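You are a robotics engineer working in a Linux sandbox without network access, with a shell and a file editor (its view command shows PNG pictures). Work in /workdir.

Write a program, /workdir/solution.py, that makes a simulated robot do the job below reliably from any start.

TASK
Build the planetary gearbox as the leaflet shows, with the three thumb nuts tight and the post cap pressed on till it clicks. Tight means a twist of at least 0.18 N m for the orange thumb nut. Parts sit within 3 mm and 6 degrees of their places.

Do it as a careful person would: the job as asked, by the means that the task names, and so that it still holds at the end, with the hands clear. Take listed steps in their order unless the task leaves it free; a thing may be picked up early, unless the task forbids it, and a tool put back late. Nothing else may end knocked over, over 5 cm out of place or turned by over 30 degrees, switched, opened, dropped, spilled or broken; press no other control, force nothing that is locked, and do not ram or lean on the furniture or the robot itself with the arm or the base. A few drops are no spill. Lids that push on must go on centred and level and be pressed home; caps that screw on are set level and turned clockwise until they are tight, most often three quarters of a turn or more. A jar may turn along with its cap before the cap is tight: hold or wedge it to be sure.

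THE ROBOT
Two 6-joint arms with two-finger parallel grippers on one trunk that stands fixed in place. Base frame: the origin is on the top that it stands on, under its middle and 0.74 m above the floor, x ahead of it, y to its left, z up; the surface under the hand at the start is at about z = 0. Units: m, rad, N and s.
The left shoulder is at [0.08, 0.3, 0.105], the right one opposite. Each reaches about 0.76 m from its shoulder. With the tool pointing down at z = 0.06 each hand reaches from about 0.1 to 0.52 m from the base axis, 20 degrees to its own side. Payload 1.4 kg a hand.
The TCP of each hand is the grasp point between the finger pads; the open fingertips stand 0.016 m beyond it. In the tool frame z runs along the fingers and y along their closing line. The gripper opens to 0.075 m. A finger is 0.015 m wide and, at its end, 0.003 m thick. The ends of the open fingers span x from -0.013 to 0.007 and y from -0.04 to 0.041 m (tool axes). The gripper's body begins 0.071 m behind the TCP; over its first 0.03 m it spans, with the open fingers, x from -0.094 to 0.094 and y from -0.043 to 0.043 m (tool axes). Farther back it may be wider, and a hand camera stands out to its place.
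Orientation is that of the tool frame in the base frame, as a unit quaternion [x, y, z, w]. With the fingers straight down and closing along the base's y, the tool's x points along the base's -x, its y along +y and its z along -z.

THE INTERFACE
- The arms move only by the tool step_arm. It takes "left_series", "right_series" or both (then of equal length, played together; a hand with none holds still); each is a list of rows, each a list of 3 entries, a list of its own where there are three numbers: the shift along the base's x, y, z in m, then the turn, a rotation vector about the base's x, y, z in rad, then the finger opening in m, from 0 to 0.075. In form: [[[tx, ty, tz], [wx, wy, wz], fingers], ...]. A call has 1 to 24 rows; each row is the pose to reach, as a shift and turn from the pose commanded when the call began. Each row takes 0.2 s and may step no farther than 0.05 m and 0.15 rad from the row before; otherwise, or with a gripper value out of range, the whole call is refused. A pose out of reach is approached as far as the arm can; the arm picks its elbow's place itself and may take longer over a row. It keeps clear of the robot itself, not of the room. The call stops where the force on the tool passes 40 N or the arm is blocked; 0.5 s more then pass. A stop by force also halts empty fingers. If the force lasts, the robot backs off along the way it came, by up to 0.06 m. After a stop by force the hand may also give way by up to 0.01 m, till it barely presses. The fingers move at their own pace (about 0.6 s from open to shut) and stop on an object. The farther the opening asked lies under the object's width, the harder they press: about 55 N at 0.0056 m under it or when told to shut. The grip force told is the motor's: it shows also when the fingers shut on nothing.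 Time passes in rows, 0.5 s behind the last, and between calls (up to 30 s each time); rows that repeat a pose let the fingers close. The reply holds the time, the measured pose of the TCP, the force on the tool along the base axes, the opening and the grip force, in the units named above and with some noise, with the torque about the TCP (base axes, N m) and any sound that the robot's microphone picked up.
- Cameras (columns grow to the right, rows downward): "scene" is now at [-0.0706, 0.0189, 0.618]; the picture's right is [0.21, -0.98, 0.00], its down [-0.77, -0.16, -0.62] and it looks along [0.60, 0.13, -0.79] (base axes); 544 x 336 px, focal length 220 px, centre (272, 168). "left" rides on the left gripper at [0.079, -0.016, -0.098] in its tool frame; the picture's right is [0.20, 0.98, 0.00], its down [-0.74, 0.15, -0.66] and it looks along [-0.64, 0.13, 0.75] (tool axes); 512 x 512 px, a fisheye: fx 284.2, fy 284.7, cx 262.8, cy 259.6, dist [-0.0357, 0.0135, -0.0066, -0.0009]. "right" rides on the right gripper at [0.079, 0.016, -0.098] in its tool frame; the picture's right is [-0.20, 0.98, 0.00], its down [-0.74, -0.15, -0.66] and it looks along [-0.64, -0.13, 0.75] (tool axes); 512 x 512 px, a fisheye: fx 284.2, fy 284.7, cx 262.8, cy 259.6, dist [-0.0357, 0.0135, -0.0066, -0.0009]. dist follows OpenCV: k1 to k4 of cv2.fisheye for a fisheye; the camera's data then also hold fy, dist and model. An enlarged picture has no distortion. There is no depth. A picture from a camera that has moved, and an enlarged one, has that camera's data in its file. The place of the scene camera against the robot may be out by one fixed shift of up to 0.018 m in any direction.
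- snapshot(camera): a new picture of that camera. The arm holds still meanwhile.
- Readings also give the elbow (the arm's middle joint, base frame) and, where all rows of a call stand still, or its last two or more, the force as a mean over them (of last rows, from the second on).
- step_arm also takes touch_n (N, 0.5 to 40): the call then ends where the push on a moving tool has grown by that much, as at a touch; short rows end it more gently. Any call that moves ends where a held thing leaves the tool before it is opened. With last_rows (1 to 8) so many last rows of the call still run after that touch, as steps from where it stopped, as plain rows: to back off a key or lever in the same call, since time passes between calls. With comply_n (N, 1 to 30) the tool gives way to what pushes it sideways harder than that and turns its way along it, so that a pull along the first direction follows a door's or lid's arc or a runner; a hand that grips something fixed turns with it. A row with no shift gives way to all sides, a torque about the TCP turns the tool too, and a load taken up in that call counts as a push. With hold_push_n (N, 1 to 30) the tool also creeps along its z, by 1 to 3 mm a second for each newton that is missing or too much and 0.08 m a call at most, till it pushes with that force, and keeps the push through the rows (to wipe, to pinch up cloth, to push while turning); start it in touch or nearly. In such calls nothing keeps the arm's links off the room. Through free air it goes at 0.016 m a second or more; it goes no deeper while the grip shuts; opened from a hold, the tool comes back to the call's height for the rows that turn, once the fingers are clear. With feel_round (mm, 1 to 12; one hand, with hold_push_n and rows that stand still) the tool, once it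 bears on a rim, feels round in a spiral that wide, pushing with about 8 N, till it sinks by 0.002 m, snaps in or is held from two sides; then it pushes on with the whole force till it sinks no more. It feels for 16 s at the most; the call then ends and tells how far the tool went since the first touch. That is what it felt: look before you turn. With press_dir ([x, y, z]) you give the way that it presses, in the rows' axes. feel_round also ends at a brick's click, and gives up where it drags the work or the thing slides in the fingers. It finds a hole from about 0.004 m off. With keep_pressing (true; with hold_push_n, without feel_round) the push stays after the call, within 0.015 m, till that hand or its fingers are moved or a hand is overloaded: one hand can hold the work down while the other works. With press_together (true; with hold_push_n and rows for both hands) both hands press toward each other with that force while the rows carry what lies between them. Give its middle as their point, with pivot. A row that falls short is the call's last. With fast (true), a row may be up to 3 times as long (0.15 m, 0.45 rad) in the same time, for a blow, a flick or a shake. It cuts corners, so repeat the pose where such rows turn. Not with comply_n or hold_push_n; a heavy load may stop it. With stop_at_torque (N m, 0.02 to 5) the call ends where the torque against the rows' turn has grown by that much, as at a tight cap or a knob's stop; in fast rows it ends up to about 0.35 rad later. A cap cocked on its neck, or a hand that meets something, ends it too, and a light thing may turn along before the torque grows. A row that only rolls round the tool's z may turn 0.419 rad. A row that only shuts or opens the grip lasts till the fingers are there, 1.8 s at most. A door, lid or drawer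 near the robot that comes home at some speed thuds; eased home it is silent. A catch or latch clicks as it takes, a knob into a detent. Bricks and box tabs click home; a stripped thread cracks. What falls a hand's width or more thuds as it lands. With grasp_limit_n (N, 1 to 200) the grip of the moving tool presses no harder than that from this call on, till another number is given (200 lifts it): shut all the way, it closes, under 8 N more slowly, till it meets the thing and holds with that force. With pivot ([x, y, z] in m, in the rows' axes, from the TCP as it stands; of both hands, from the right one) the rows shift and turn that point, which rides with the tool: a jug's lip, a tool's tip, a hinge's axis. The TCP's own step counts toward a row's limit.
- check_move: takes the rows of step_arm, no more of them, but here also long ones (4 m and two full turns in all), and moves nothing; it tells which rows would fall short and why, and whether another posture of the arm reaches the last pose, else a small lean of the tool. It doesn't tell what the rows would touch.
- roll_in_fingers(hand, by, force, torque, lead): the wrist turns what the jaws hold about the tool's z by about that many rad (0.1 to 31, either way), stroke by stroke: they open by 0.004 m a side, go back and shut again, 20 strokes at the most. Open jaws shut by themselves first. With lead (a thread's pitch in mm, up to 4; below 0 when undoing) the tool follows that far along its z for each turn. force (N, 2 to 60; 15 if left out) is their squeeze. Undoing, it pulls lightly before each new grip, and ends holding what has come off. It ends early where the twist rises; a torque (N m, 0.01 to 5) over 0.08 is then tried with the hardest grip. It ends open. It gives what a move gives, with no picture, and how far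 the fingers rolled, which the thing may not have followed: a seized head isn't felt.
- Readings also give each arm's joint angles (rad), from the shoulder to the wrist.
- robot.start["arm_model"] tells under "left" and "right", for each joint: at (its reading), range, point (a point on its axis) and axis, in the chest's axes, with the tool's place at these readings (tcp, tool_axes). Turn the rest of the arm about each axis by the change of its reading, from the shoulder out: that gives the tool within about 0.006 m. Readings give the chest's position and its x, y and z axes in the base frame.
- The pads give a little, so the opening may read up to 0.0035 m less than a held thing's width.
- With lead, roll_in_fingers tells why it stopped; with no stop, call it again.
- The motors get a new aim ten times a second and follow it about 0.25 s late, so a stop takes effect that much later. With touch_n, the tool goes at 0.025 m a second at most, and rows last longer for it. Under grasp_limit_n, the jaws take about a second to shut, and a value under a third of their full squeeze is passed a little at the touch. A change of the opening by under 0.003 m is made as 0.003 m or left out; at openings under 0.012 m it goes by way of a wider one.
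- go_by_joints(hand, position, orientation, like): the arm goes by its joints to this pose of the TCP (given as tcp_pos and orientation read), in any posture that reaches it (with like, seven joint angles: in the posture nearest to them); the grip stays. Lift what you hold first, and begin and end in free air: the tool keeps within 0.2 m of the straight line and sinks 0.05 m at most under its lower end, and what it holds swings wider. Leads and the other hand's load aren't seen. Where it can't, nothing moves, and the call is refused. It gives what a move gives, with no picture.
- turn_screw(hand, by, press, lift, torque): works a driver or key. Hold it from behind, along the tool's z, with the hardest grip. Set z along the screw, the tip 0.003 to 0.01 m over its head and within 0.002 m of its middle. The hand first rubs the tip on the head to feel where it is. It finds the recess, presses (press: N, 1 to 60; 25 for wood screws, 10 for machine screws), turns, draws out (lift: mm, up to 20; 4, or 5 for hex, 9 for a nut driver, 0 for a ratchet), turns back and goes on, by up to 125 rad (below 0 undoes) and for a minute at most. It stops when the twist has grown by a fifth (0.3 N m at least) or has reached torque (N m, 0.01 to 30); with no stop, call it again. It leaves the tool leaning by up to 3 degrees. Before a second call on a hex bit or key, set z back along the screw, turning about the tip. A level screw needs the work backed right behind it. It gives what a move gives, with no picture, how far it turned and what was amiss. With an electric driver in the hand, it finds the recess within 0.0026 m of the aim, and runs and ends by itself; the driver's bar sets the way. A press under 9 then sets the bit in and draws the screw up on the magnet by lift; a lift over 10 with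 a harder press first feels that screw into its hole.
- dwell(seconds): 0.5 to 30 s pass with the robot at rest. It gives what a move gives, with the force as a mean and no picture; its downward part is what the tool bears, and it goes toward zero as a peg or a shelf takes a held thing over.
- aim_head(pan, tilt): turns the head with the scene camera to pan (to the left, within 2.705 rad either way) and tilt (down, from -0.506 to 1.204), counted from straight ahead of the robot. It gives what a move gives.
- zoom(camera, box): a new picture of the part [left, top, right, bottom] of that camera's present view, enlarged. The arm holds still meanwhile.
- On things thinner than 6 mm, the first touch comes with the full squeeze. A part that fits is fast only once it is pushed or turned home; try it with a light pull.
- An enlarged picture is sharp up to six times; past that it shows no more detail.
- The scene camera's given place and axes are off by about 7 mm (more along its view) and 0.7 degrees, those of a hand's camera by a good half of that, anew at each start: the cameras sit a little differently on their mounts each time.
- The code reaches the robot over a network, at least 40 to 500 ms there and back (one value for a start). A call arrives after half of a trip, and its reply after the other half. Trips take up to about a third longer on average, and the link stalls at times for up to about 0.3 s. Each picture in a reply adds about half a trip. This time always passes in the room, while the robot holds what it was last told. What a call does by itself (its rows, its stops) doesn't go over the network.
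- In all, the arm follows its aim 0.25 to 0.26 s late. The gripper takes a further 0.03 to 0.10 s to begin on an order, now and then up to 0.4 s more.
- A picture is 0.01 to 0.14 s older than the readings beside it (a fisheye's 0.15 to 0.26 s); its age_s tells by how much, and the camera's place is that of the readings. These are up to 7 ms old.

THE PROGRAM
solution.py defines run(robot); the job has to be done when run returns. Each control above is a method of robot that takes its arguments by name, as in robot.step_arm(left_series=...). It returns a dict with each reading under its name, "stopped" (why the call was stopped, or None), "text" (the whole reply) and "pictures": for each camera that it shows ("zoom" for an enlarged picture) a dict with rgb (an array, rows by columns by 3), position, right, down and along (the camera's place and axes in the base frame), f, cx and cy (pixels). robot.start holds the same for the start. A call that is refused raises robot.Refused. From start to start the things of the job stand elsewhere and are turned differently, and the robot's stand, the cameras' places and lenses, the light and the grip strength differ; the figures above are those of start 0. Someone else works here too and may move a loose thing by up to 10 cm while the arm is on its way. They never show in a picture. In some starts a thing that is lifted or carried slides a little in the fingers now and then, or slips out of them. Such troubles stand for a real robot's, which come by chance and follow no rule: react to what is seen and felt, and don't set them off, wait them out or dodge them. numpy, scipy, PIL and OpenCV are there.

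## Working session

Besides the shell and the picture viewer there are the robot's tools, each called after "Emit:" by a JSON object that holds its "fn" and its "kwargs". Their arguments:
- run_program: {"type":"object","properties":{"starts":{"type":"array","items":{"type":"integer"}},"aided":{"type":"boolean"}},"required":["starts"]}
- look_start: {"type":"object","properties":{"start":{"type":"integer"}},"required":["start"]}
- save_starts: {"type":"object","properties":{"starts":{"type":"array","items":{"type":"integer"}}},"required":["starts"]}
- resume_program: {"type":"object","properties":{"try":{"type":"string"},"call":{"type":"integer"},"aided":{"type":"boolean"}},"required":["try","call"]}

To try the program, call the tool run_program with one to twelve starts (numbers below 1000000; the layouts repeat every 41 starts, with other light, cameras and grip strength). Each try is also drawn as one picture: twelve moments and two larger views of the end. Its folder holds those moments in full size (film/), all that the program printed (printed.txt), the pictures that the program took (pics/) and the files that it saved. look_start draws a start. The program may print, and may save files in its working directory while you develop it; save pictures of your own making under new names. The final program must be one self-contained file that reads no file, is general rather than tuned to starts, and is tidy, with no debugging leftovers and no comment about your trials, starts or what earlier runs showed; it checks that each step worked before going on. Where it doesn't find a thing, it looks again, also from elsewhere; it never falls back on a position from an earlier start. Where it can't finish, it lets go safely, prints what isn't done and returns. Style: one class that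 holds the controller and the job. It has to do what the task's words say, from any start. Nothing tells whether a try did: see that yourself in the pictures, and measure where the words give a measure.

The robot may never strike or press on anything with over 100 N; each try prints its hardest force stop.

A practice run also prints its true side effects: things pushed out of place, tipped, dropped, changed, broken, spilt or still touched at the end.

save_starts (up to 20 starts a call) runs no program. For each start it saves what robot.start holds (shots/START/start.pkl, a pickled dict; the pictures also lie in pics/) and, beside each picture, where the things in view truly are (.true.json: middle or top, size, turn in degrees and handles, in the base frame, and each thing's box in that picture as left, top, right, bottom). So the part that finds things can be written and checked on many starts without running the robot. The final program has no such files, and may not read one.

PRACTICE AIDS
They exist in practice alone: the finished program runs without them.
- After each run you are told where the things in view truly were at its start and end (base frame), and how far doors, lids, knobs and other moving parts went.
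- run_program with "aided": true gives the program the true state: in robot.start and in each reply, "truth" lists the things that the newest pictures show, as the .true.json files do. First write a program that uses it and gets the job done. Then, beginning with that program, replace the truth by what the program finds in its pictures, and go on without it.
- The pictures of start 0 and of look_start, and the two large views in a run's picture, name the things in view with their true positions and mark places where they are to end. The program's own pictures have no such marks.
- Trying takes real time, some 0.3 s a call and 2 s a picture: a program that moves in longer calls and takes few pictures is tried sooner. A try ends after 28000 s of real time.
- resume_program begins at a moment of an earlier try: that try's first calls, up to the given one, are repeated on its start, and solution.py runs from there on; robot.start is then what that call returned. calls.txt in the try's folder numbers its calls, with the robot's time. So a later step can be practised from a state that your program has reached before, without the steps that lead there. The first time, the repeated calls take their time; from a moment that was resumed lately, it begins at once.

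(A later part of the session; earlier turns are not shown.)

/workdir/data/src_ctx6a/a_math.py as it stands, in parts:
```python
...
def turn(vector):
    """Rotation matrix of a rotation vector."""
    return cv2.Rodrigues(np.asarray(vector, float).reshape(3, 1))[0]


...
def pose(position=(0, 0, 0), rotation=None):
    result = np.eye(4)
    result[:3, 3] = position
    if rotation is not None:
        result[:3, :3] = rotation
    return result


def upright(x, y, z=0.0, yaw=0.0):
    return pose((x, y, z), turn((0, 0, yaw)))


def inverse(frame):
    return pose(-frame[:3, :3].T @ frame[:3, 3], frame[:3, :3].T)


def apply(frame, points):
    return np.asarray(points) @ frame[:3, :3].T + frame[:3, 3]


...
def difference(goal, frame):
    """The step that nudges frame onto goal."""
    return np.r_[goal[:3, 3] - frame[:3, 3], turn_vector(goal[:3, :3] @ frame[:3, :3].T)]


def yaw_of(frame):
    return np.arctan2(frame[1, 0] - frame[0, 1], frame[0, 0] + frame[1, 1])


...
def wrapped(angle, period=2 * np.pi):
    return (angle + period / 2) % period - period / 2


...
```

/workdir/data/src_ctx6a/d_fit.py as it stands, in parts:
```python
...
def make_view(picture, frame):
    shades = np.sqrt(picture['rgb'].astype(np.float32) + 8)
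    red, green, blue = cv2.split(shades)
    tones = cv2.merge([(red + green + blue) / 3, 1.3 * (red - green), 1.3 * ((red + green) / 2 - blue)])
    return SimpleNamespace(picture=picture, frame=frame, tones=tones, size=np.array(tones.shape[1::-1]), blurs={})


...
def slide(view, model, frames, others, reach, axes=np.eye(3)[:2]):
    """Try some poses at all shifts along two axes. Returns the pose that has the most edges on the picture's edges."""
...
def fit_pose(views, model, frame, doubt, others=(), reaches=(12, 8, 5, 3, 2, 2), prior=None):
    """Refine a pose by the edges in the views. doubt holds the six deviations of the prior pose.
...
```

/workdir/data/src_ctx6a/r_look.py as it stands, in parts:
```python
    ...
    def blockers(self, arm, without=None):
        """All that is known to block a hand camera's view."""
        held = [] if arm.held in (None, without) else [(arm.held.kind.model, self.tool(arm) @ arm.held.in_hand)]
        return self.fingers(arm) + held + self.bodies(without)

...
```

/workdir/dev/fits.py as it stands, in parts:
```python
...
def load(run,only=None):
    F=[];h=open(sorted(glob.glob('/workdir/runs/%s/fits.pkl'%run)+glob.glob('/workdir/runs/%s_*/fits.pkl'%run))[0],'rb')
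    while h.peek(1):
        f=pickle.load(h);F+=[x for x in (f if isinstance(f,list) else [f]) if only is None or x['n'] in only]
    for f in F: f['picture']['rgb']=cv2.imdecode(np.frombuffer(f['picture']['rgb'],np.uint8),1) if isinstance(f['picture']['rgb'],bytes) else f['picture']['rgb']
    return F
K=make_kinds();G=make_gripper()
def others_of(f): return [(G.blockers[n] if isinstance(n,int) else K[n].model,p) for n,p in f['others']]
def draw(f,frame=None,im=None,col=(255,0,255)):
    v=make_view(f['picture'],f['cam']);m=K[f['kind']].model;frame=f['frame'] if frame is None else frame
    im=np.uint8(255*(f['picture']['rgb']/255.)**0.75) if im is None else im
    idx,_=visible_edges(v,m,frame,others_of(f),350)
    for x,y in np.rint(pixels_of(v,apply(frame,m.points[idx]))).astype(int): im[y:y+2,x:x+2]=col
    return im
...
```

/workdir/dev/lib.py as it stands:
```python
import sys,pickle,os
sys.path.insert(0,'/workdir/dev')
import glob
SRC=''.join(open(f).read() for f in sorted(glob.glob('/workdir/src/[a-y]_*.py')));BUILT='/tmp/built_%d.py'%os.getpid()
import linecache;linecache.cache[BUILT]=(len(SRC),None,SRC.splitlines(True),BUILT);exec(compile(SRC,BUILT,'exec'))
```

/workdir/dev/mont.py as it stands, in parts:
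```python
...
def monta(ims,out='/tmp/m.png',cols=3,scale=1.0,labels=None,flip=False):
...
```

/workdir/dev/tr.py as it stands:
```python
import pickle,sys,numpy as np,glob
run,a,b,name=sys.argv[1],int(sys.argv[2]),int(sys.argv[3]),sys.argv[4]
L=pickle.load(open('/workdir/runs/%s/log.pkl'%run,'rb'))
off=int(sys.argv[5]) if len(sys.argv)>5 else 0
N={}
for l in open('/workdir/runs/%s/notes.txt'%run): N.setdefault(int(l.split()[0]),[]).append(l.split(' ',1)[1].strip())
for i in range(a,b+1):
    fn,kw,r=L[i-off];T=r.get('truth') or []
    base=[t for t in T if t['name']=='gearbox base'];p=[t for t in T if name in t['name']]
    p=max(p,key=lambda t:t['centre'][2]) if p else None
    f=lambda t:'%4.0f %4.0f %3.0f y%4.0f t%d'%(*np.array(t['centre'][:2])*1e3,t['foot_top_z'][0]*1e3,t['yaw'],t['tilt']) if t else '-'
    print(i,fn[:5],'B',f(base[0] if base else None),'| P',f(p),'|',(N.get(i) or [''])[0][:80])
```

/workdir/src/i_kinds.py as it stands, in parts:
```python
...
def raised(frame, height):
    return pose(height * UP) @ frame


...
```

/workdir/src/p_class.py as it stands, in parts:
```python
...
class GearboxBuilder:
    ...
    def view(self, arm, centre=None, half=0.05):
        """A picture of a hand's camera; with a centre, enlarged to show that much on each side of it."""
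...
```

```bash
cd /workdir; cat > /tmp/t1.py <<'E'
exec(open('/workdir/dev/fits.py').read().split("if __name__")[0])
np.set_printoptions(precision=1,suppress=True,linewidth=200)
def best_fit(view,kind,seatw,heights,others,lean,reaches,play=0.0004):
    best=(None,0)
    for height in heights:
        trials=[raised(seatw,height)@t for t in kind.trials]
        _,frame=slide(view,kind.model,trials,others,0.004,np.array([UP,0.2*view.frame[:3,0]]))
        fit=fit_pose([view],kind.model,frame,(play,play,0.004,lean,lean,0.1),others,reaches)
        best=max(best,fit,key=lambda o:o[1])
    return best
for run,ns in (('031_start97',[2592,2600,2608,263,316,422,502,1458,1532,2004,2119,2653]),('031_start85',[441,516,564])):
    F=load(run,set(range(min(ns)-2,max(ns)+1)) if 0 else set(ns)|{n-1 for n in ns})
    for n in ns:
        f=[x for x in F if x['n']==n and x['what']=='on pin'][0];b=[x for x in F if x['n']==n-1 and x['what']=='base'][0]
        kind=K[f['kind']];view=make_view(f['picture'],f['cam']);others=others_of(f)
        st=min((s for s in STEPS if s[0]==kind.name),key=lambda s:np.linalg.norm(apply(b['frame'],np.r_[s[1],s[2]]*MM)-f['frame'][:3,3]))
        seat=upright(*np.multiply(st[1],MM),st[2]*MM)
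        if kind.name=='planet':
            wide=make_view(b['picture'],b['cam'])
            car=[p for m,p in f['others'] if m=='carrier'][0];oth=[(G.blockers[m] if isinstance(m,int) else K[m].model,p) for m,p in f['others'] if m!='carrier']
            fits=[fit_pose([wide,view],K['carrier'].model,car@upright(0,0,0,y),(0.0004,0.0004,0,0,0,0.05),oth) for y in (0,.08,-.08,.18,-.18)]
            fr,c=max(fits,key=lambda x:x[1]);sw=wrapped(yaw_of(inverse(b['frame'])@fr),FULL/3);print('  swing',np.degrees(sw),c)
            seat=upright(0,0,0,sw)@seat@upright(0,0,0,-3*sw)
        for lean,reaches,play in ((0.01,(5,3,2,2),0.0004),(0.04,(10,7,5,3,2,2),0.0004),(0.04,(10,7,5,3,2,2),0.0008),(0.04,(14,10,7,5,3,2,2),0.0006)):
            fr,c=best_fit(view,kind,b['frame']@seat,np.unique([0,kind.standoff]),others,lean,reaches,play)
            d=difference(fr,b['frame']@seat);print(n,kind.name,lean,reaches[0],play,'%.2f'%c,d[:3]*1e3,np.degrees(d[3:]))
E
python /tmp/t1.py
```

```text
Traceback (most recent call last):
  File "/tmp/t1.py", line 14, in <module>
    f=[x for x in F if x['n']==n and x['what']=='on pin'][0];b=[x for x in F if x['n']==n-1 and x['what']=='base'][0]
                                                               ~~~~~~~~~~~~~~~~~~~~~~~~~~~~~~~~~~~~~~~~~~~~~~~~~~~^^^
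IndexError: list index out of range
```

```bash
cd /workdir; sed -i "s/|{n-1 for n in ns})/|{n-1 for n in ns}|{n-2 for n in ns})/; s/b=\[x for x in F if x\['n'\]==n-1 and x\['what'\]=='base'\]\[0\]/b=[x for x in F if n-3<x['n']<n and x['what']=='base'][-1]/" /tmp/t1.py; python /tmp/t1.py
```

```text
2592 crank 0.01 5 0.0004 0.31 [-0.3 -0.1 -0.8] [0.  0.  1.1]
2592 crank 0.04 10 0.0004 0.32 [-0.3 -0.1 -0.7] [-0.1  0.8  0.5]
2592 crank 0.04 10 0.0008 0.33 [-0.4 -0.1 -0.6] [-0.   0.9  0.5]
2592 crank 0.04 14 0.0006 0.32 [-0.3 -0.1 -0.6] [-0.   0.8  0.6]
2600 crank 0.01 5 0.0004 0.38 [-0.1 -0.2  1.8] [ 0.1 -0.  -1.8]
2600 crank 0.04 10 0.0004 0.41 [-0.  -0.2  1.9] [ 1.2  0.6 -1.8]
2600 crank 0.04 10 0.0008 0.41 [ 0.1 -0.4  1.7] [ 1.   0.5 -1.9]
2600 crank 0.04 14 0.0006 0.41 [ 0.  -0.3  1.8] [ 1.1  0.6 -1.8]
2608 crank 0.01 5 0.0004 0.39 [-0.3 -0.4  1.8] [ 0.1 -0.1 -1.5]
2608 crank 0.04 10 0.0004 0.41 [-0.2 -0.4  1.9] [ 1.1  0.4 -1.4]
2608 crank 0.04 10 0.0008 0.40 [-0.  -0.6  1.6] [ 1.   0.5 -1.6]
2608 crank 0.04 14 0.0006 0.40 [-0.1 -0.5  1.8] [ 1.1  0.5 -1.5]
263 bearing 0.01 5 0.0004 0.62 [ 0.1 -0.5 -0.3] [-0.   0.2  0.1]
263 bearing 0.04 10 0.0004 0.62 [-0.1 -0.5 -0.3] [-0.2  0.9 -0.1]
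263 bearing 0.04 10 0.0008 0.64 [-0.2 -0.4  0. ] [ 0.   1.1 -0.3]
263 bearing 0.04 14 0.0006 0.60 [-0.3 -0.4  0.3] [-0.1 -1.5 -0.2]
316 carrier 0.01 5 0.0004 0.79 [ 0.  -0.3  0.4] [ 0.1 -0.  -0.8]
316 carrier 0.04 10 0.0004 0.79 [ 0.  -0.3  0.4] [ 0.1 -0.  -0.8]
316 carrier 0.04 10 0.0008 0.79 [ 0.  -0.3  0.3] [ 0.1 -0.  -0.8]
316 carrier 0.04 14 0.0006 0.79 [ 0.  -0.3  0.3] [ 0.1 -0.  -0.8]
422 ring 0.01 5 0.0004 0.68 [0.3 0.5 0.3] [-0. -0.  0.]
422 ring 0.04 10 0.0004 0.68 [0.3 0.5 0.3] [-0. -0.  0.]
422 ring 0.04 10 0.0008 0.67 [0.5 0.6 0. ] [ 0.1 -0.2  0. ]
422 ring 0.04 14 0.0006 0.67 [0.5 0.6 0.1] [ 0.  -0.2 -0. ]
  swing 1.8839007875860476 0.62987363
502 planet 0.01 5 0.0004 0.62 [0.1 0.2 0.2] [ 0.   0.  26.2]
502 planet 0.04 10 0.0004 0.62 [0.  0.2 0.1] [ 0.   0.1 26.2]
502 planet 0.04 10 0.0008 0.61 [0.1 0.2 0. ] [ 0.   0.1 26.2]
502 planet 0.04 14 0.0006 0.62 [0.1 0.2 0.1] [ 0.   0.1 26.2]
1458 sun 0.01 5 0.0004 0.67 [-0.1 -0.2 -0.4] [ 0.2  0.2 -0.7]
1458 sun 0.04 10 0.0004 0.67 [-0.2 -0.2 -0.5] [ 0.2  0.2 -0.7]
1458 sun 0.04 10 0.0008 0.67 [-0.2 -0.2 -0.5] [ 0.2  0.2 -0.7]
1458 sun 0.04 14 0.0006 0.67 [-0.2 -0.2 -0.5] [ 0.2  0.2 -0.7]
1532 cover 0.01 5 0.0004 0.81 [ 0.1 -0.1 -0.1] [ 0.   0.  -0.5]
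1532 cover 0.04 10 0.0004 0.81 [ 0.1 -0.1 -0.1] [ 0.1  0.  -0.5]
1532 cover 0.04 10 0.0008 0.81 [ 0.1 -0.2 -0.1] [ 0.2  0.  -0.5]
1532 cover 0.04 14 0.0006 0.81 [ 0.1 -0.2 -0.1] [ 0.2  0.  -0.5]
2004 nut 0.01 5 0.0004 0.75 [-0.1 -0.1  5.8] [ 0.   0.  10.6]
2004 nut 0.04 10 0.0004 0.74 [-0.1 -0.1  5.8] [ 0.1  0.3 10.3]
2004 nut 0.04 10 0.0008 0.74 [-0.1 -0.1  5.8] [ 0.1  0.1 10.5]
2004 nut 0.04 14 0.0006 0.76 [-0.2 -0.1  5.8] [-0.   0.6  9.4]
2119 nut 0.01 5 0.0004 0.73 [ 0.1 -0.1 -0.3] [-0.   0.  20.3]
2119 nut 0.04 10 0.0004 0.73 [ 0.1 -0.2 -0.3] [-0.   0.1 20.4]
2119 nut 0.04 10 0.0008 0.73 [ 0.1 -0.3 -0.1] [-0.1  0.2 20.4]
2119 nut 0.04 14 0.0006 0.73 [ 0.1 -0.2 -0.2] [-0.1  0.1 20.4]
2653 cap 0.01 5 0.0004 0.69 [-0.1 -0.1  0.3] [ 0.1 -0.1  0.5]
2653 cap 0.04 10 0.0004 0.69 [-0.1 -0.   0.3] [ 0.3 -0.2 -0.3]
2653 cap 0.04 10 0.0008 0.69 [-0.1  0.   0.4] [ 0.4 -0.2 -0.4]
2653 cap 0.04 14 0.0006 0.69 [-0.1 -0.   0.3] [ 0.4 -0.2 -0.2]
  swing -2.2236215859269426 0.6298921
441 planet 0.01 5 0.0004 0.57 [ 0.2  0.2 -0.1] [ 0.  -0.5 -0. ]
441 planet 0.04 10 0.0004 0.58 [ 0.3  0.2 -0.1] [-0.  -0.9  0.1]
441 planet 0.04 10 0.0008 0.57 [0.3 0.3 0.1] [ 0.  -1.   0.1]
441 planet 0.04 14 0.0006 0.58 [0.3 0.2 0. ] [-0.  -1.   0.1]
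  swing -1.8677028203849801 0.4941255
516 planet 0.01 5 0.0004 0.61 [-0.2 -0.4 -0.5] [0.3 0.1 1.6]
516 planet 0.04 10 0.0004 0.63 [-0.3 -0.3 -0.5] [0.6 0.1 1.9]
516 planet 0.04 10 0.0008 0.61 [-0.4 -0.3 -0.2] [0.6 0.2 1.9]
516 planet 0.04 14 0.0006 0.61 [-0.3 -0.3 -0.4] [0.6 0.1 1.9]
  swing -3.503757729663944 0.4747699
564 planet 0.01 5 0.0004 0.58 [ 0.3 -0.4 -0. ] [-0.2  0.1 27.2]
564 planet 0.04 10 0.0004 0.57 [ 0.3 -0.4 -0.1] [-0.3  0.2 27.3]
564 planet 0.04 10 0.0008 0.58 [ 0.2 -0.4 -0. ] [-0.3  0.2 27.3]
564 planet 0.04 14 0.0006 0.57 [ 0.2 -0.4 -0.1] [-0.3  0.2 27.3]
```

```bash
cd /workdir; grep crank runs/031_start97/notes.txt | cut -c1-150; cat > /tmp/t2.py <<'E'
exec(open('/workdir/dev/fits.py').read().split("if __name__")[0])
np.set_printoptions(precision=1,suppress=True,linewidth=200)
run='031_start97';ns=[2592,2600,2608];ims=[]
F=load(run,set(ns)|{n-1 for n in ns}|{n-2 for n in ns})
for n in ns:
    f=[x for x in F if x['n']==n and x['what']=='on pin'][0];b=[x for x in F if n-3<x['n']<n and x['what']=='base'][-1]
    kind=K['crank'];view=make_view(f['picture'],f['cam']);others=others_of(f);seat=b['frame']@upright(0,0,0.0675);best=(None,0)
    for lean in (0,0.04,0.08,0.12):
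        trials=[seat@t@pose(rotation=turn((0,lean,0))) for t in kind.trials]
        _,frame=slide(view,kind.model,trials,others,0.006,np.array([UP,0.2*view.frame[:3,0]]))
        fr,c=fit_pose([view],kind.model,frame,(0.0006,0.0006,0.004,0.04,0.04,0.1),others,(8,5,3,2,2))
        d=difference(inverse(seat)@fr,np.eye(4));print(n,lean,'%.2f'%c,d[:3]*1e3,np.degrees(d[3:]));best=max(best,(fr,c),key=lambda o:o[1])
    ims.append(draw(f,best[0])[::-1,::-1])
monta(ims,cols=3,scale=1)
E
python /tmp/t2.py; python dev/tr.py 031_start97 2588 2592 crank
```

```text
58 examine crank  (296.3 5.1 0.0 y-10.4 t0.0) 0.751  0.7215
2551 CHECKPOINT crank t= 4780 real 7775 cpu 87.31
2551 plan crank left 0.4951 (320.4 187.2 67.5 y-87.8 t0.0)
2554 examine crank  (295.7 5.2 -0.0 y-10.5 t0.0) 0.7928  0.7293
2562 at pick crank [-0.3 -0.2 -0.1|-0.3 -0.8 -0.4]
2563 width crank -0.0017
2568 held crank  (322.9 184.0 106.5 y-86.9 t1.3) 0.8541  [-0.0 -0.6 -0.1|0.1 0.3 0.7]
2574 held crank  (322.8 184.9 93.7 y-87.7 t1.4) 0.8449  [0.0 -0.1 -0.0|-0.3 0.2 -0.4]
2592 on pin crank  (320.4 185.9 72.8 y-87.0 t0.0) 0.3535  [-0.2 -0.1 4.9|-0.0 0.1 0.9]
2593 SETBACK there is no room for the fingers at the crank
2600 on pin crank  (320.6 185.8 72.8 y-88.2 t0.1) 0.3847  [-0.5 -0.5 5.2|0.1 -0.1 -0.6]
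2601 SETBACK there is no room for the fingers at the crank
2608 on pin crank  (321.1 186.4 69.4 y-89.1 t0.1) 0.3923  [-0.3 -0.4 1.8|0.1 -0.1 -1.5]
2592 0 0.32 [ 0.1 -0.5 -0.3] [-0.8 -0.3  1.9]
2592 0.04 0.36 [ 0.  -0.1  5.6] [-0.9  2.1  0.6]
2592 0.08 0.36 [ 0.1 -0.1  4.4] [-1.3  4.8  0.6]
2592 0.12 0.31 [-0.1  0.3  1.9] [-0.4  7.2  2.7]
2600 0 0.39 [-0.1  0.2  2.1] [-0.3  0.8 -2.5]
2600 0.04 0.40 [0.1 0.  2. ] [-0.9  2.  -1.9]
2600 0.08 0.40 [-0.2  0.1  2.2] [-0.9  3.5 -1.6]
2600 0.12 0.33 [-0.  -0.1  2.4] [-0.4  6.5  0.3]
2608 0 0.39 [ 0.4 -0.1  1.9] [-0.5  1.2 -1.6]
2608 0.04 0.39 [ 0.2 -0.1  2.1] [-0.9  2.1 -1.6]
2608 0.08 0.40 [ 0.2 -0.2  2.2] [-0.7  3.6 -0.6]
2608 0.12 0.33 [-0.  -0.   2.5] [-0.2  6.8  0.2]
2588 step_ B  333  186   0 y -88 t0 | P  327  169  59 y -90 t18 | 
2589 dwell B  333  186   0 y -88 t0 | P  327  169  59 y -90 t18 | 
2590 zoom B  333  186   0 y -88 t0 | P  327  169  59 y -90 t18 | base base  (320.7 186.0 0.4 y-87.8 t0.0) 0.7086  [0.2 -0.1 0.4|-0.0 -0.0 -0.0]
2591 zoom B  333  186   0 y -88 t0 | P  327  169  59 y -90 t18 | 
2592 zoom B  333  186   0 y -88 t0 | P  327  169  59 y -90 t18 | on pin crank  (320.4 185.9 72.8 y-87.0 t0.0) 0.3535  [-0.2 -0.1 4.9|-0.0 0.1 0.9
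```

View /tmp/m.png

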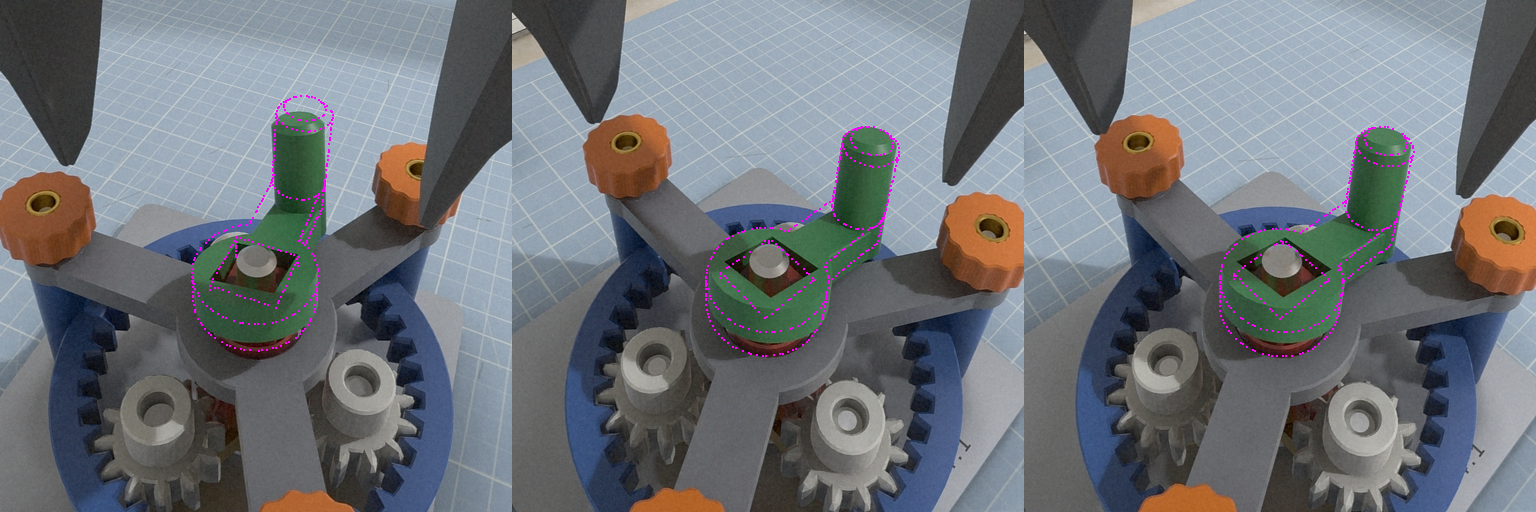

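```bash
cd /workdir; python dev/tr.py 031_start97 2572 2589 crank; python dev/tr.py 031_start97 2630 2655 crank;  python dev/tr.py 031_start97 3170 3172 crank; python - <<E
import pickle
L=pickle.load(open('/workdir/runs/031_start97/log.pkl','rb'))
for i in (2574,2586,2592,2660):
    for t in L[i][2].get('truth') or []:
        if any(k in t['name'] for k in ('sun','crank','cap')): print(i,t)
E
```

```text
2572 dwell B  333  186   0 y -88 t0 | P  327  171  92 y -87 t1 | 
2573 zoom B  333  186   0 y -88 t0 | P  327  171  92 y -87 t1 | base base  (320.5 186.1 0.4 y-87.8 t0.0) 0.6878  [-0.7 -0.5 0.4|0.0 -0.0 -0.2]
2574 zoom B  333  186   0 y -88 t0 | P  327  171  92 y -87 t1 | held crank  (322.8 184.9 93.7 y-87.7 t1.4) 0.8449  [0.0 -0.1 -0.0|-0.3 0.2 -0.4]
2575 step_ B  333  186   0 y -88 t0 | P  323  172  84 y -88 t1 | 
2576 step_ B  333  186   0 y -88 t0 | P  325  172  78 y -88 t1 | feel 4 0.002209 [0.9 0.2 -1.8|-0.8 0.3 1.0] [1.3, -0.7, -0.4]
2577 step_ B  333  186   0 y -88 t0 | P  325  171  79 y -89 t1 | feel 2.5 0.002597 [1.1 -0.2 0.1|-0.9 -0.1 0.8] [-0.2, 0.1, -0.3]
2578 step_ B  333  186   0 y -88 t0 | P  324  172  78 y -89 t1 | feel 0.7 0.00179 [0.0 0.4 1.1|-1.0 -0.4 0.8] [-1.4, 0.8, -0.7]
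2579 step_ B  333  186   0 y -88 t0 | P  325  172  75 y -89 t1 | feel -1.1 -0.0007066 [0.4 0.1 0.4|-0.8 -0.4 0.4] [1.3, -0.4, 0.4]
2580 step_ B  333  186   0 y -88 t0 | P  325  173  74 y -89 t1 | feel -2.8 -0.001806 [0.6 0.1 1.0|-0.8 -0.4 0.7] [1.1, -0.4, -0.3]
2581 step_ B  333  186   0 y -88 t0 | P  324  172  72 y -89 t1 | feel -4 -0.004299 [0.2 0.9 -0.3|-0.7 -0.3 0.7] [0.0, 0.0, 0.4]
2582 step_ B  333  186   0 y -88 t0 | P  324  173  70 y -89 t1 | lower 0.003205 [-0.2 1.6 1.2|-0.6 -0.2 0.9] [0.0, -0.2, 0.0] 0
2583 step_ B  333  186   0 y -88 t0 | P  324  173  68 y -89 t1 | lower 0.0008049 [0.1 1.8 1.7|-0.7 -0.3 0.9] [-0.2, 0.6, 0.5] 0
2584 step_ B  333  186   0 y -88 t0 | P  324  173  68 y -89 t1 | lower -9.414e-05 [0.3 1.8 3.2|-0.7 -0.3 0.9] [1.5, -1.0, 9.7] 0
2585 step_ B  333  186   0 y -88 t0 | P  325  173  68 y -89 t1 | 
2586 step_ B  333  186   0 y -88 t0 | P  326  169  61 y -87 t13 | 
2587 step_ B  333  186   0 y -88 t0 | P  327  169  59 y -90 t18 | 
2588 step_ B  333  186   0 y -88 t0 | P  327  169  59 y -90 t18 | 
2589 dwell B  333  186   0 y -88 t0 | P  327  169  59 y -90 t18 | 
2630 dwell B  333  186   0 y -88 t0 | P  327  169  59 y -90 t18 | 
2631 zoom B  333  186   0 y -88 t0 | P  327  169  59 y -90 t18 | base base  (320.9 186.4 0.2 y-87.7 t0.0) 0.6499  [-0.2 0.5 0.2|-0.0 -0.0 0.1]
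2632 zoom B  333  186   0 y -88 t0 | P  327  169  59 y -90 t18 | held cap  (320.8 186.5 104.7 y107.0 t0.6) 0.7188  [-0.1 0.0 0.2|-0.0 -0.1 0.0]
2633 step_ B  333  186   0 y -88 t0 | P  327  169  59 y -90 t18 | 
2634 step_ B  333  186   0 y -88 t0 | P  327  169  59 y -90 t18 | feel 4 0.002949 [-1.1 0.8 -1.1|-0.3 -0.1 -0.1] [0.4, -0.5, 0.0]
2635 step_ B  333  186   0 y -88 t0 | P  327  169  59 y -90 t18 | feel 2.5 0.002138 [1.0 0.2 -0.4|-0.5 -0.5 -0.1] [0.2, 0.3, -1.3]
2636 step_ B  333  186   0 y -88 t0 | P  327  169  59 y -90 t18 | feel 0.7 0.001025 [0.2 -1.5 0.3|-0.4 -0.6 -0.4] [1.1, 0.3, 0.6]
2637 step_ B  333  186   0 y -88 t0 | P  327  169  59 y -90 t18 | feel -1.1 -0.000679 [0.6 -2.0 0.4|-0.4 -0.7 -0.7] [-1.1, 0.5, -0.5]
2638 step_ B  333  186   0 y -88 t0 | P  326  169  59 y -90 t18 | feel -2.8 -0.002377 [-0.5 -1.3 0.4|-0.5 -0.5 -0.7] [-1.1, 1.7, -1.1]
2639 step_ B  333  186   0 y -88 t0 | P  326  169  60 y -90 t17 | lower 0.008326 [-0.3 -0.9 1.6|-0.5 -0.5 -0.6] [0.8, 0.5, 0.8] 0
2640 step_ B  333  186   0 y -88 t0 | P  325  170  61 y -90 t12 | lower 0.005728 [-0.3 -0.7 2.0|-0.5 -0.5 -0.6] [0.1, 0.0, 1.0] 0
2641 step_ B  333  186   0 y -88 t0 | P  324  171  65 y -89 t5 | lower 0.002743 [-0.0 -0.6 2.0|-0.3 -0.3 -0.6] [1.0, -0.8, 7.4] 0
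2642 step_ B  333  186   0 y -88 t0 | P  324  171  65 y -89 t5 | lower 0.002028 [-0.5 -0.6 4.3|-0.5 -0.5 -0.6] [2.5, 0.5, 12.5] 0
2643 step_ B  333  186   0 y -88 t0 | P  324  172  67 y -89 t2 | lower 0.0005097 [-0.6 -0.3 5.8|-0.6 -0.9 -0.6] [3.6, -0.6, 19.2] 0
2644 step_ B  333  186   0 y -88 t0 | P  324  172  67 y -89 t2 | lower -0.0007758 [-1.8 0.5 7.5|-0.4 -0.8 -0.5] [3.1, -0.5, 22.7] 0
2645 step_ B  333  186   0 y -88 t0 | P  324  172  67 y -89 t2 | lower -0.00177 [-2.0 0.9 8.8|-0.4 -0.7 -0.5] [3.3, -1.7, 27.4] 0
2646 step_ B  333  186   0 y -88 t0 | P  324  172  67 y -89 t2 | lower -0.002576 [-2.3 0.1 9.2|-0.4 -0.7 -0.6] [3.7, -0.4, 29.0] 0
2647 step_ B  333  186   0 y -88 t0 | P  324  172  67 y -89 t2 | 
2648 step_ B  333  186   0 y -88 t0 | P  324  171  68 y -88 t0 | 
2649 step_ B  333  186   0 y -88 t0 | P  325  171  66 y -88 t3 | 
2650 step_ B  333  186   0 y -88 t0 | P  325  171  66 y -88 t3 | 
2651 dwell B  333  186   0 y -88 t0 | P  325  171  66 y -88 t3 | 
2652 zoom B  333  186   0 y -88 t0 | P  325  171  66 y -88 t3 | base base  (320.8 186.7 0.1 y-87.6 t0.0) 0.6044  [-0.1 0.3 0.1|0.0 0.0 0.1]
2653 zoom B  333  186   0 y -88 t0 | P  325  171  66 y -88 t3 | on pin cap  (320.7 186.7 79.3 y-87.0 t0.1) 0.6908  [-0.1 -0.1 2.8|0.1 -0.1 0.5]
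2654 step_ B  333  186   0 y -88 t0 | P  325  171  66 y -88 t3 | 
2655 step_ B  333  186   0 y -88 t0 | P  325  171  66 y -88 t3 | 
3170 step_ B  333  186   0 y -88 t0 | P  325  171  66 y -87 t3 | 
3171 dwell B  333  186   0 y -88 t0 | P  325  171  66 y -87 t3 | 
3172 snaps B  333  186   0 y -88 t0 | P  325  171  66 y -87 t3 | 
2574 {'name': 'sun gear', 'centre': [0.324, 0.186, 0.052], 'size': [0.033, 0.033, 0.05], 'yaw': -87.0, 'tilt': 0, 'foot_top_z': [0.027, 0.077]}
2574 {'name': 'hand crank', 'centre': [0.327, 0.171, 0.111], 'size': [0.058, 0.031, 0.036], 'yaw': -87.0, 'tilt': 1, 'foot_top_z': [0.092, 0.13]}
2574 {'name': 'post cap', 'centre': [0.494, 0.207, 0.008], 'size': [0.02, 0.02, 0.015], 'yaw': -132.0, 'tilt': 0, 'foot_top_z': [0.0, 0.015]}
2586 {'name': 'sun gear', 'centre': [0.324, 0.185, 0.052], 'size': [0.033, 0.033, 0.05], 'yaw': -87.0, 'tilt': 0, 'foot_top_z': [0.027, 0.077]}
2586 {'name': 'hand crank', 'centre': [0.326, 0.169, 0.086], 'size': [0.058, 0.031, 0.036], 'yaw': -87.0, 'tilt': 13, 'foot_top_z': [0.061, 0.111]}
2586 {'name': 'post cap', 'centre': [0.494, 0.207, 0.008], 'size': [0.02, 0.02, 0.015], 'yaw': -132.0, 'tilt': 0, 'foot_top_z': [0.0, 0.015]}
2592 {'name': 'sun gear', 'centre': [0.324, 0.186, 0.052], 'size': [0.033, 0.033, 0.05], 'yaw': -88.0, 'tilt': 0, 'foot_top_z': [0.027, 0.077]}
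2592 {'name': 'hand crank', 'centre': [0.327, 0.169, 0.087], 'size': [0.058, 0.031, 0.036], 'yaw': -90.0, 'tilt': 18, 'foot_top_z': [0.059, 0.114]}
2592 {'name': 'post cap', 'centre': [0.494, 0.207, 0.008], 'size': [0.02, 0.02, 0.015], 'yaw': -132.0, 'tilt': 0, 'foot_top_z': [0.0, 0.015]}
2660 {'name': 'sun gear', 'centre': [0.324, 0.186, 0.052], 'size': [0.033, 0.033, 0.05], 'yaw': -88.0, 'tilt': 0, 'foot_top_z': [0.027, 0.077]}
2660 {'name': 'hand crank', 'centre': [0.325, 0.171, 0.086], 'size': [0.058, 0.031, 0.036], 'yaw': -88.0, 'tilt': 3, 'foot_top_z': [0.066, 0.105]}
2660 {'name': 'post cap', 'centre': [0.324, 0.186, 0.087], 'size': [0.02, 0.02, 0.015], 'yaw': -25.0, 'tilt': 0, 'foot_top_z': [0.079, 0.094]}
```

```bash
cd /workdir; for s in 83 88 87 85 97; do echo == $s; awk '/CHECKPOINT bearing/{f=1} f&&/feel|lower|jam/{print; n++} n>15{exit}' runs/031_start$s/notes.txt | cut -c1-110; done
```

```text
== 83
139 feel 4 0.005755 [0.2 -0.3 1.8|0.3 0.4 0.2] [0.1, -1.0, -0.5]
140 feel 2.5 0.001181 [-0.4 0.1 -1.3|0.6 0.5 -0.0] [1.2, -2.0, 0.9]
141 feel 0.7 -0.000327 [-0.5 0.4 -1.0|0.4 0.6 0.1] [-0.9, 0.0, -0.4]
142 feel -1.1 -0.0004075 [0.3 -1.7 0.7|-0.3 -0.0 -0.3] [0.0, -0.1, 1.1]
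143 feel -2.8 -0.0007224 [1.3 -1.3 2.1|-0.6 0.3 0.1] [-0.5, 1.2, 2.2]
144 feel -4 -0.001019 [0.7 -1.7 3.0|-0.5 -0.1 -0.2] [-0.5, 1.3, 6.2]
144 jam 0.07798
152 feel 4 0.003642 [0.6 -0.1 -0.4|0.1 -0.1 0.1] [-1.5, 0.8, -1.7]
153 feel 2.5 0.002303 [-0.1 -1.1 -0.2|-0.2 -0.3 -0.1] [-0.7, 0.7, -1.9]
154 feel 0.7 0.001524 [0.3 -0.0 0.8|-0.2 -0.4 0.0] [-1.8, 1.9, -1.0]
155 feel -1.1 0.000501 [2.0 -1.2 1.6|-0.4 -0.4 0.1] [-0.3, 0.3, 0.3]
156 feel -2.8 -0.0005931 [1.4 -3.3 2.2|-1.2 -0.6 0.0] [0.8, -0.9, 5.2]
157 feel -4 -0.0007416 [3.1 -2.2 3.3|-0.9 -0.8 0.1] [0.7, -1.1, 9.4]
157 jam 0.07826
165 feel 4 0.003512 [-1.0 1.3 -0.5|0.9 0.8 0.1] [1.4, 0.1, -0.2]
166 feel 2.5 0.002672 [-0.1 -0.3 0.2|0.6 0.6 0.1] [-1.2, 1.4, -0.7]
== 88
185 feel 4 0.002938 [-0.1 0.7 -1.1|0.5 0.4 -0.1] [0.9, -0.9, 0.2]
186 feel 2.5 0.002337 [-0.4 0.6 -0.2|0.5 0.4 -0.2] [-0.5, 0.8, -0.6]
187 feel 0.7 -0.0002575 [0.2 0.4 -1.0|0.5 0.3 -0.2] [1.6, -2.0, 0.4]
188 feel -1.1 -0.0003524 [3.4 -0.8 0.7|0.1 -0.6 -0.4] [-1.1, 1.8, -0.4]
189 feel -2.8 -0.0006538 [2.1 -1.5 2.1|0.2 -0.6 -0.6] [0.1, -0.5, 4.5]
190 feel -4 -0.0007413 [3.3 -0.6 3.3|0.2 -0.7 -0.5] [-0.7, -0.7, 4.7]
190 jam 0.07826
198 feel 4 0.002545 [-0.3 -0.2 -1.5|-0.2 0.5 -0.1] [-0.5, 0.2, -1.3]
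199 feel 2.5 0.00204 [0.2 -0.1 -0.5|-0.3 0.4 -0.1] [0.7, -2.9, 0.3]
200 feel 0.7 0.001128 [0.1 -0.5 0.4|-0.4 0.3 -0.1] [-0.1, -2.5, -0.2]
201 feel -1.1 -0.0002253 [1.1 -1.4 0.9|-0.6 -0.1 -0.5] [0.8, -1.5, 1.3]
202 feel -2.8 -0.0009265 [1.2 -2.0 1.9|-0.9 0.1 -0.2] [-1.6, 2.2, 0.5]
203 feel -4 -0.0009323 [1.9 -1.3 3.1|-0.9 -0.2 -0.3] [-0.6, 1.9, 0.9]
203 jam 0.07807
211 feel 4 0.003554 [0.1 -0.1 -0.4|-0.4 0.3 -0.1] [1.3, -2.1, -0.1]
212 feel 2.5 0.001673 [0.5 0.0 -0.8|-0.3 0.3 -0.0] [0.3, -0.8, -1.0]
== 87
100 feel 4 0.004208 [0.4 0.5 0.2|0.1 0.6 -0.0] [0.1, -0.6, -0.7]
101 feel 2.5 0.0021 [0.1 0.1 -0.4|0.3 0.8 -0.2] [2.2, -1.0, 0.1]
102 feel 0.7 -0.0003039 [-0.9 -0.0 -1.0|0.2 0.8 -0.4] [0.1, 0.6, -1.1]
103 feel -1.1 -0.001796 [0.3 -0.6 -0.7|0.1 0.5 -1.0] [1.6, 0.4, 1.1]
104 feel -2.8 -0.003291 [0.1 0.8 -0.5|0.4 0.6 -0.7] [0.1, -0.9, 1.0]
105 lower 0.07271 [-0.3 1.1 3.5|0.2 0.5 -0.6] [1.1, -0.5, 15.0] 0
106 lower 0.06701 [-0.8 0.7 4.4|0.1 0.3 -0.8] [0.4, -0.6, 17.5] 0
107 lower 0.06181 [-0.7 0.8 4.9|0.2 0.4 -0.7] [0.0, 0.4, 18.1] 0
108 lower 0.05671 [-0.7 0.4 5.0|0.1 0.5 -0.8] [0.9, -0.9, 17.9] 0
109 lower 0.05261 [-0.8 1.1 6.0|0.2 0.5 -0.7] [0.3, -0.9, 17.9] 0
110 lower 0.04851 [-0.7 0.7 6.0|0.3 0.6 -0.8] [0.7, -0.5, 17.1] 0
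111 lower 0.04401 [-0.9 0.8 5.6|0.3 0.6 -0.8] [-0.2, 0.9, 16.8] 0
112 lower 0.03892 [-0.8 1.1 5.0|0.2 0.5 -0.7] [-0.6, -0.6, 17.8] 0
113 lower 0.03371 [-0.9 0.9 4.9|0.3 0.7 -0.7] [0.2, -0.6, 17.4] 0
114 lower 0.02931 [-0.9 1.2 5.7|0.3 0.7 -0.7] [0.2, -0.1, 18.2] 0
115 lower 0.02511 [-1.0 0.7 5.9|0.3 0.6 -0.8] [-0.4, 0.4, 16.9] 0
== 85
102 feel 4 0.00366 [-0.9 0.6 -0.3|-0.3 1.0 0.4] [-2.1, -1.0, -0.4]
103 feel 2.5 0.001869 [1.1 -1.0 -0.6|-0.4 1.0 -0.0] [0.8, 0.5, 0.0]
104 feel 0.7 0.0004712 [0.7 -0.5 -0.2|-0.4 1.0 0.1] [2.6, 0.1, 0.5]
105 feel -1.1 -0.001795 [-0.6 1.0 -0.7|-0.3 0.8 0.3] [-1.0, 0.0, -0.8]
106 feel -2.8 -0.003199 [-0.5 -0.1 -0.4|-0.2 0.8 -0.3] [1.8, 0.7, 1.5]
107 lower 0.07205 [-0.6 0.0 2.8|-0.2 0.6 -0.1] [1.8, 0.8, 11.7] 0
108 lower 0.06714 [-0.6 0.1 4.9|-0.2 0.7 -0.3] [0.2, 0.2, 14.1] 0
109 lower 0.06105 [-0.6 -0.4 4.0|-0.2 0.7 -0.3] [0.0, 1.3, 14.1] 0
110 lower 0.05456 [-1.2 0.5 3.6|-0.3 0.7 -0.2] [1.0, -0.4, 14.0] 0
111 lower 0.04761 [-1.1 0.5 3.1|-0.2 0.5 -0.0] [0.1, -0.1, 14.1] 0
112 lower 0.04069 [-0.9 0.3 3.2|-0.2 0.7 -0.1] [0.4, 0.3, 13.0] 0
113 lower 0.03454 [-1.2 0.2 3.9|-0.2 0.5 -0.0] [1.3, -0.9, 13.8] 0
114 lower 0.0277 [-1.1 0.0 3.2|-0.2 0.9 -0.1] [0.7, 0.7, 14.9] 0
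115 lower 0.0211 [-1.1 -0.6 3.5|-0.2 1.0 -0.3] [-0.5, 1.0, 13.4] 0
116 lower 0.01862 [-1.1 -0.4 4.1|-0.2 0.9 -0.1] [0.2, 0.3, 14.0] 0
117 lower 0.01523 [-1.3 0.2 3.7|-0.3 0.9 0.1] [0.6, -0.1, 13.2] 0
== 97
229 feel 4 0.002821 [-0.7 0.2 -1.2|0.3 1.1 0.2] [1.4, -1.0, 0.9]
230 feel 2.5 0.001713 [-0.2 0.4 -0.8|0.2 1.0 0.3] [-0.6, -0.6, -0.8]
231 feel 0.7 0.0009992 [0.7 -0.6 0.3|0.1 0.7 0.2] [2.1, -0.7, 0.4]
232 feel -1.1 -0.0005145 [1.9 0.0 0.6|0.1 0.3 0.2] [0.8, -0.6, 1.2]
233 feel -2.8 -0.002801 [-0.3 -0.6 -0.0|0.4 0.6 0.1] [-0.2, 0.7, -2.0]
234 lower 0.07269 [-0.6 -0.0 3.5|0.4 0.4 0.1] [1.8, -0.9, 12.3] 0
235 lower 0.06809 [-0.7 0.2 5.5|0.2 0.5 0.2] [0.2, 1.2, 15.8] 0
236 lower 0.06418 [-0.9 0.1 6.2|0.2 0.4 0.0] [0.2, 0.5, 15.5] 0
237 lower 0.05938 [-0.9 0.3 5.3|0.2 0.3 0.2] [1.2, 0.3, 16.4] 0
238 lower 0.05547 [-1.5 -0.5 6.2|0.2 0.3 0.0] [0.3, 1.6, 16.3] 0
239 lower 0.05096 [-1.4 -0.1 5.6|0.1 0.2 0.0] [0.4, 0.4, 16.3] 0
240 lower 0.04668 [-1.2 0.0 5.8|0.2 0.4 0.2] [0.1, 0.4, 15.2] 0
241 lower 0.04238 [-1.5 0.5 5.8|0.2 0.4 0.2] [-0.3, 0.8, 15.9] 0
242 lower 0.03858 [-1.4 0.2 6.3|0.2 0.4 0.2] [0.6, 1.5, 16.0] 0
243 lower 0.03448 [-1.0 1.0 6.0|0.1 0.3 0.2] [0.3, 0.7, 16.4] 0
244 lower 0.03038 [-1.5 -0.3 6.0|0.1 0.4 0.0] [0.0, 1.0, 15.4] 0
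```

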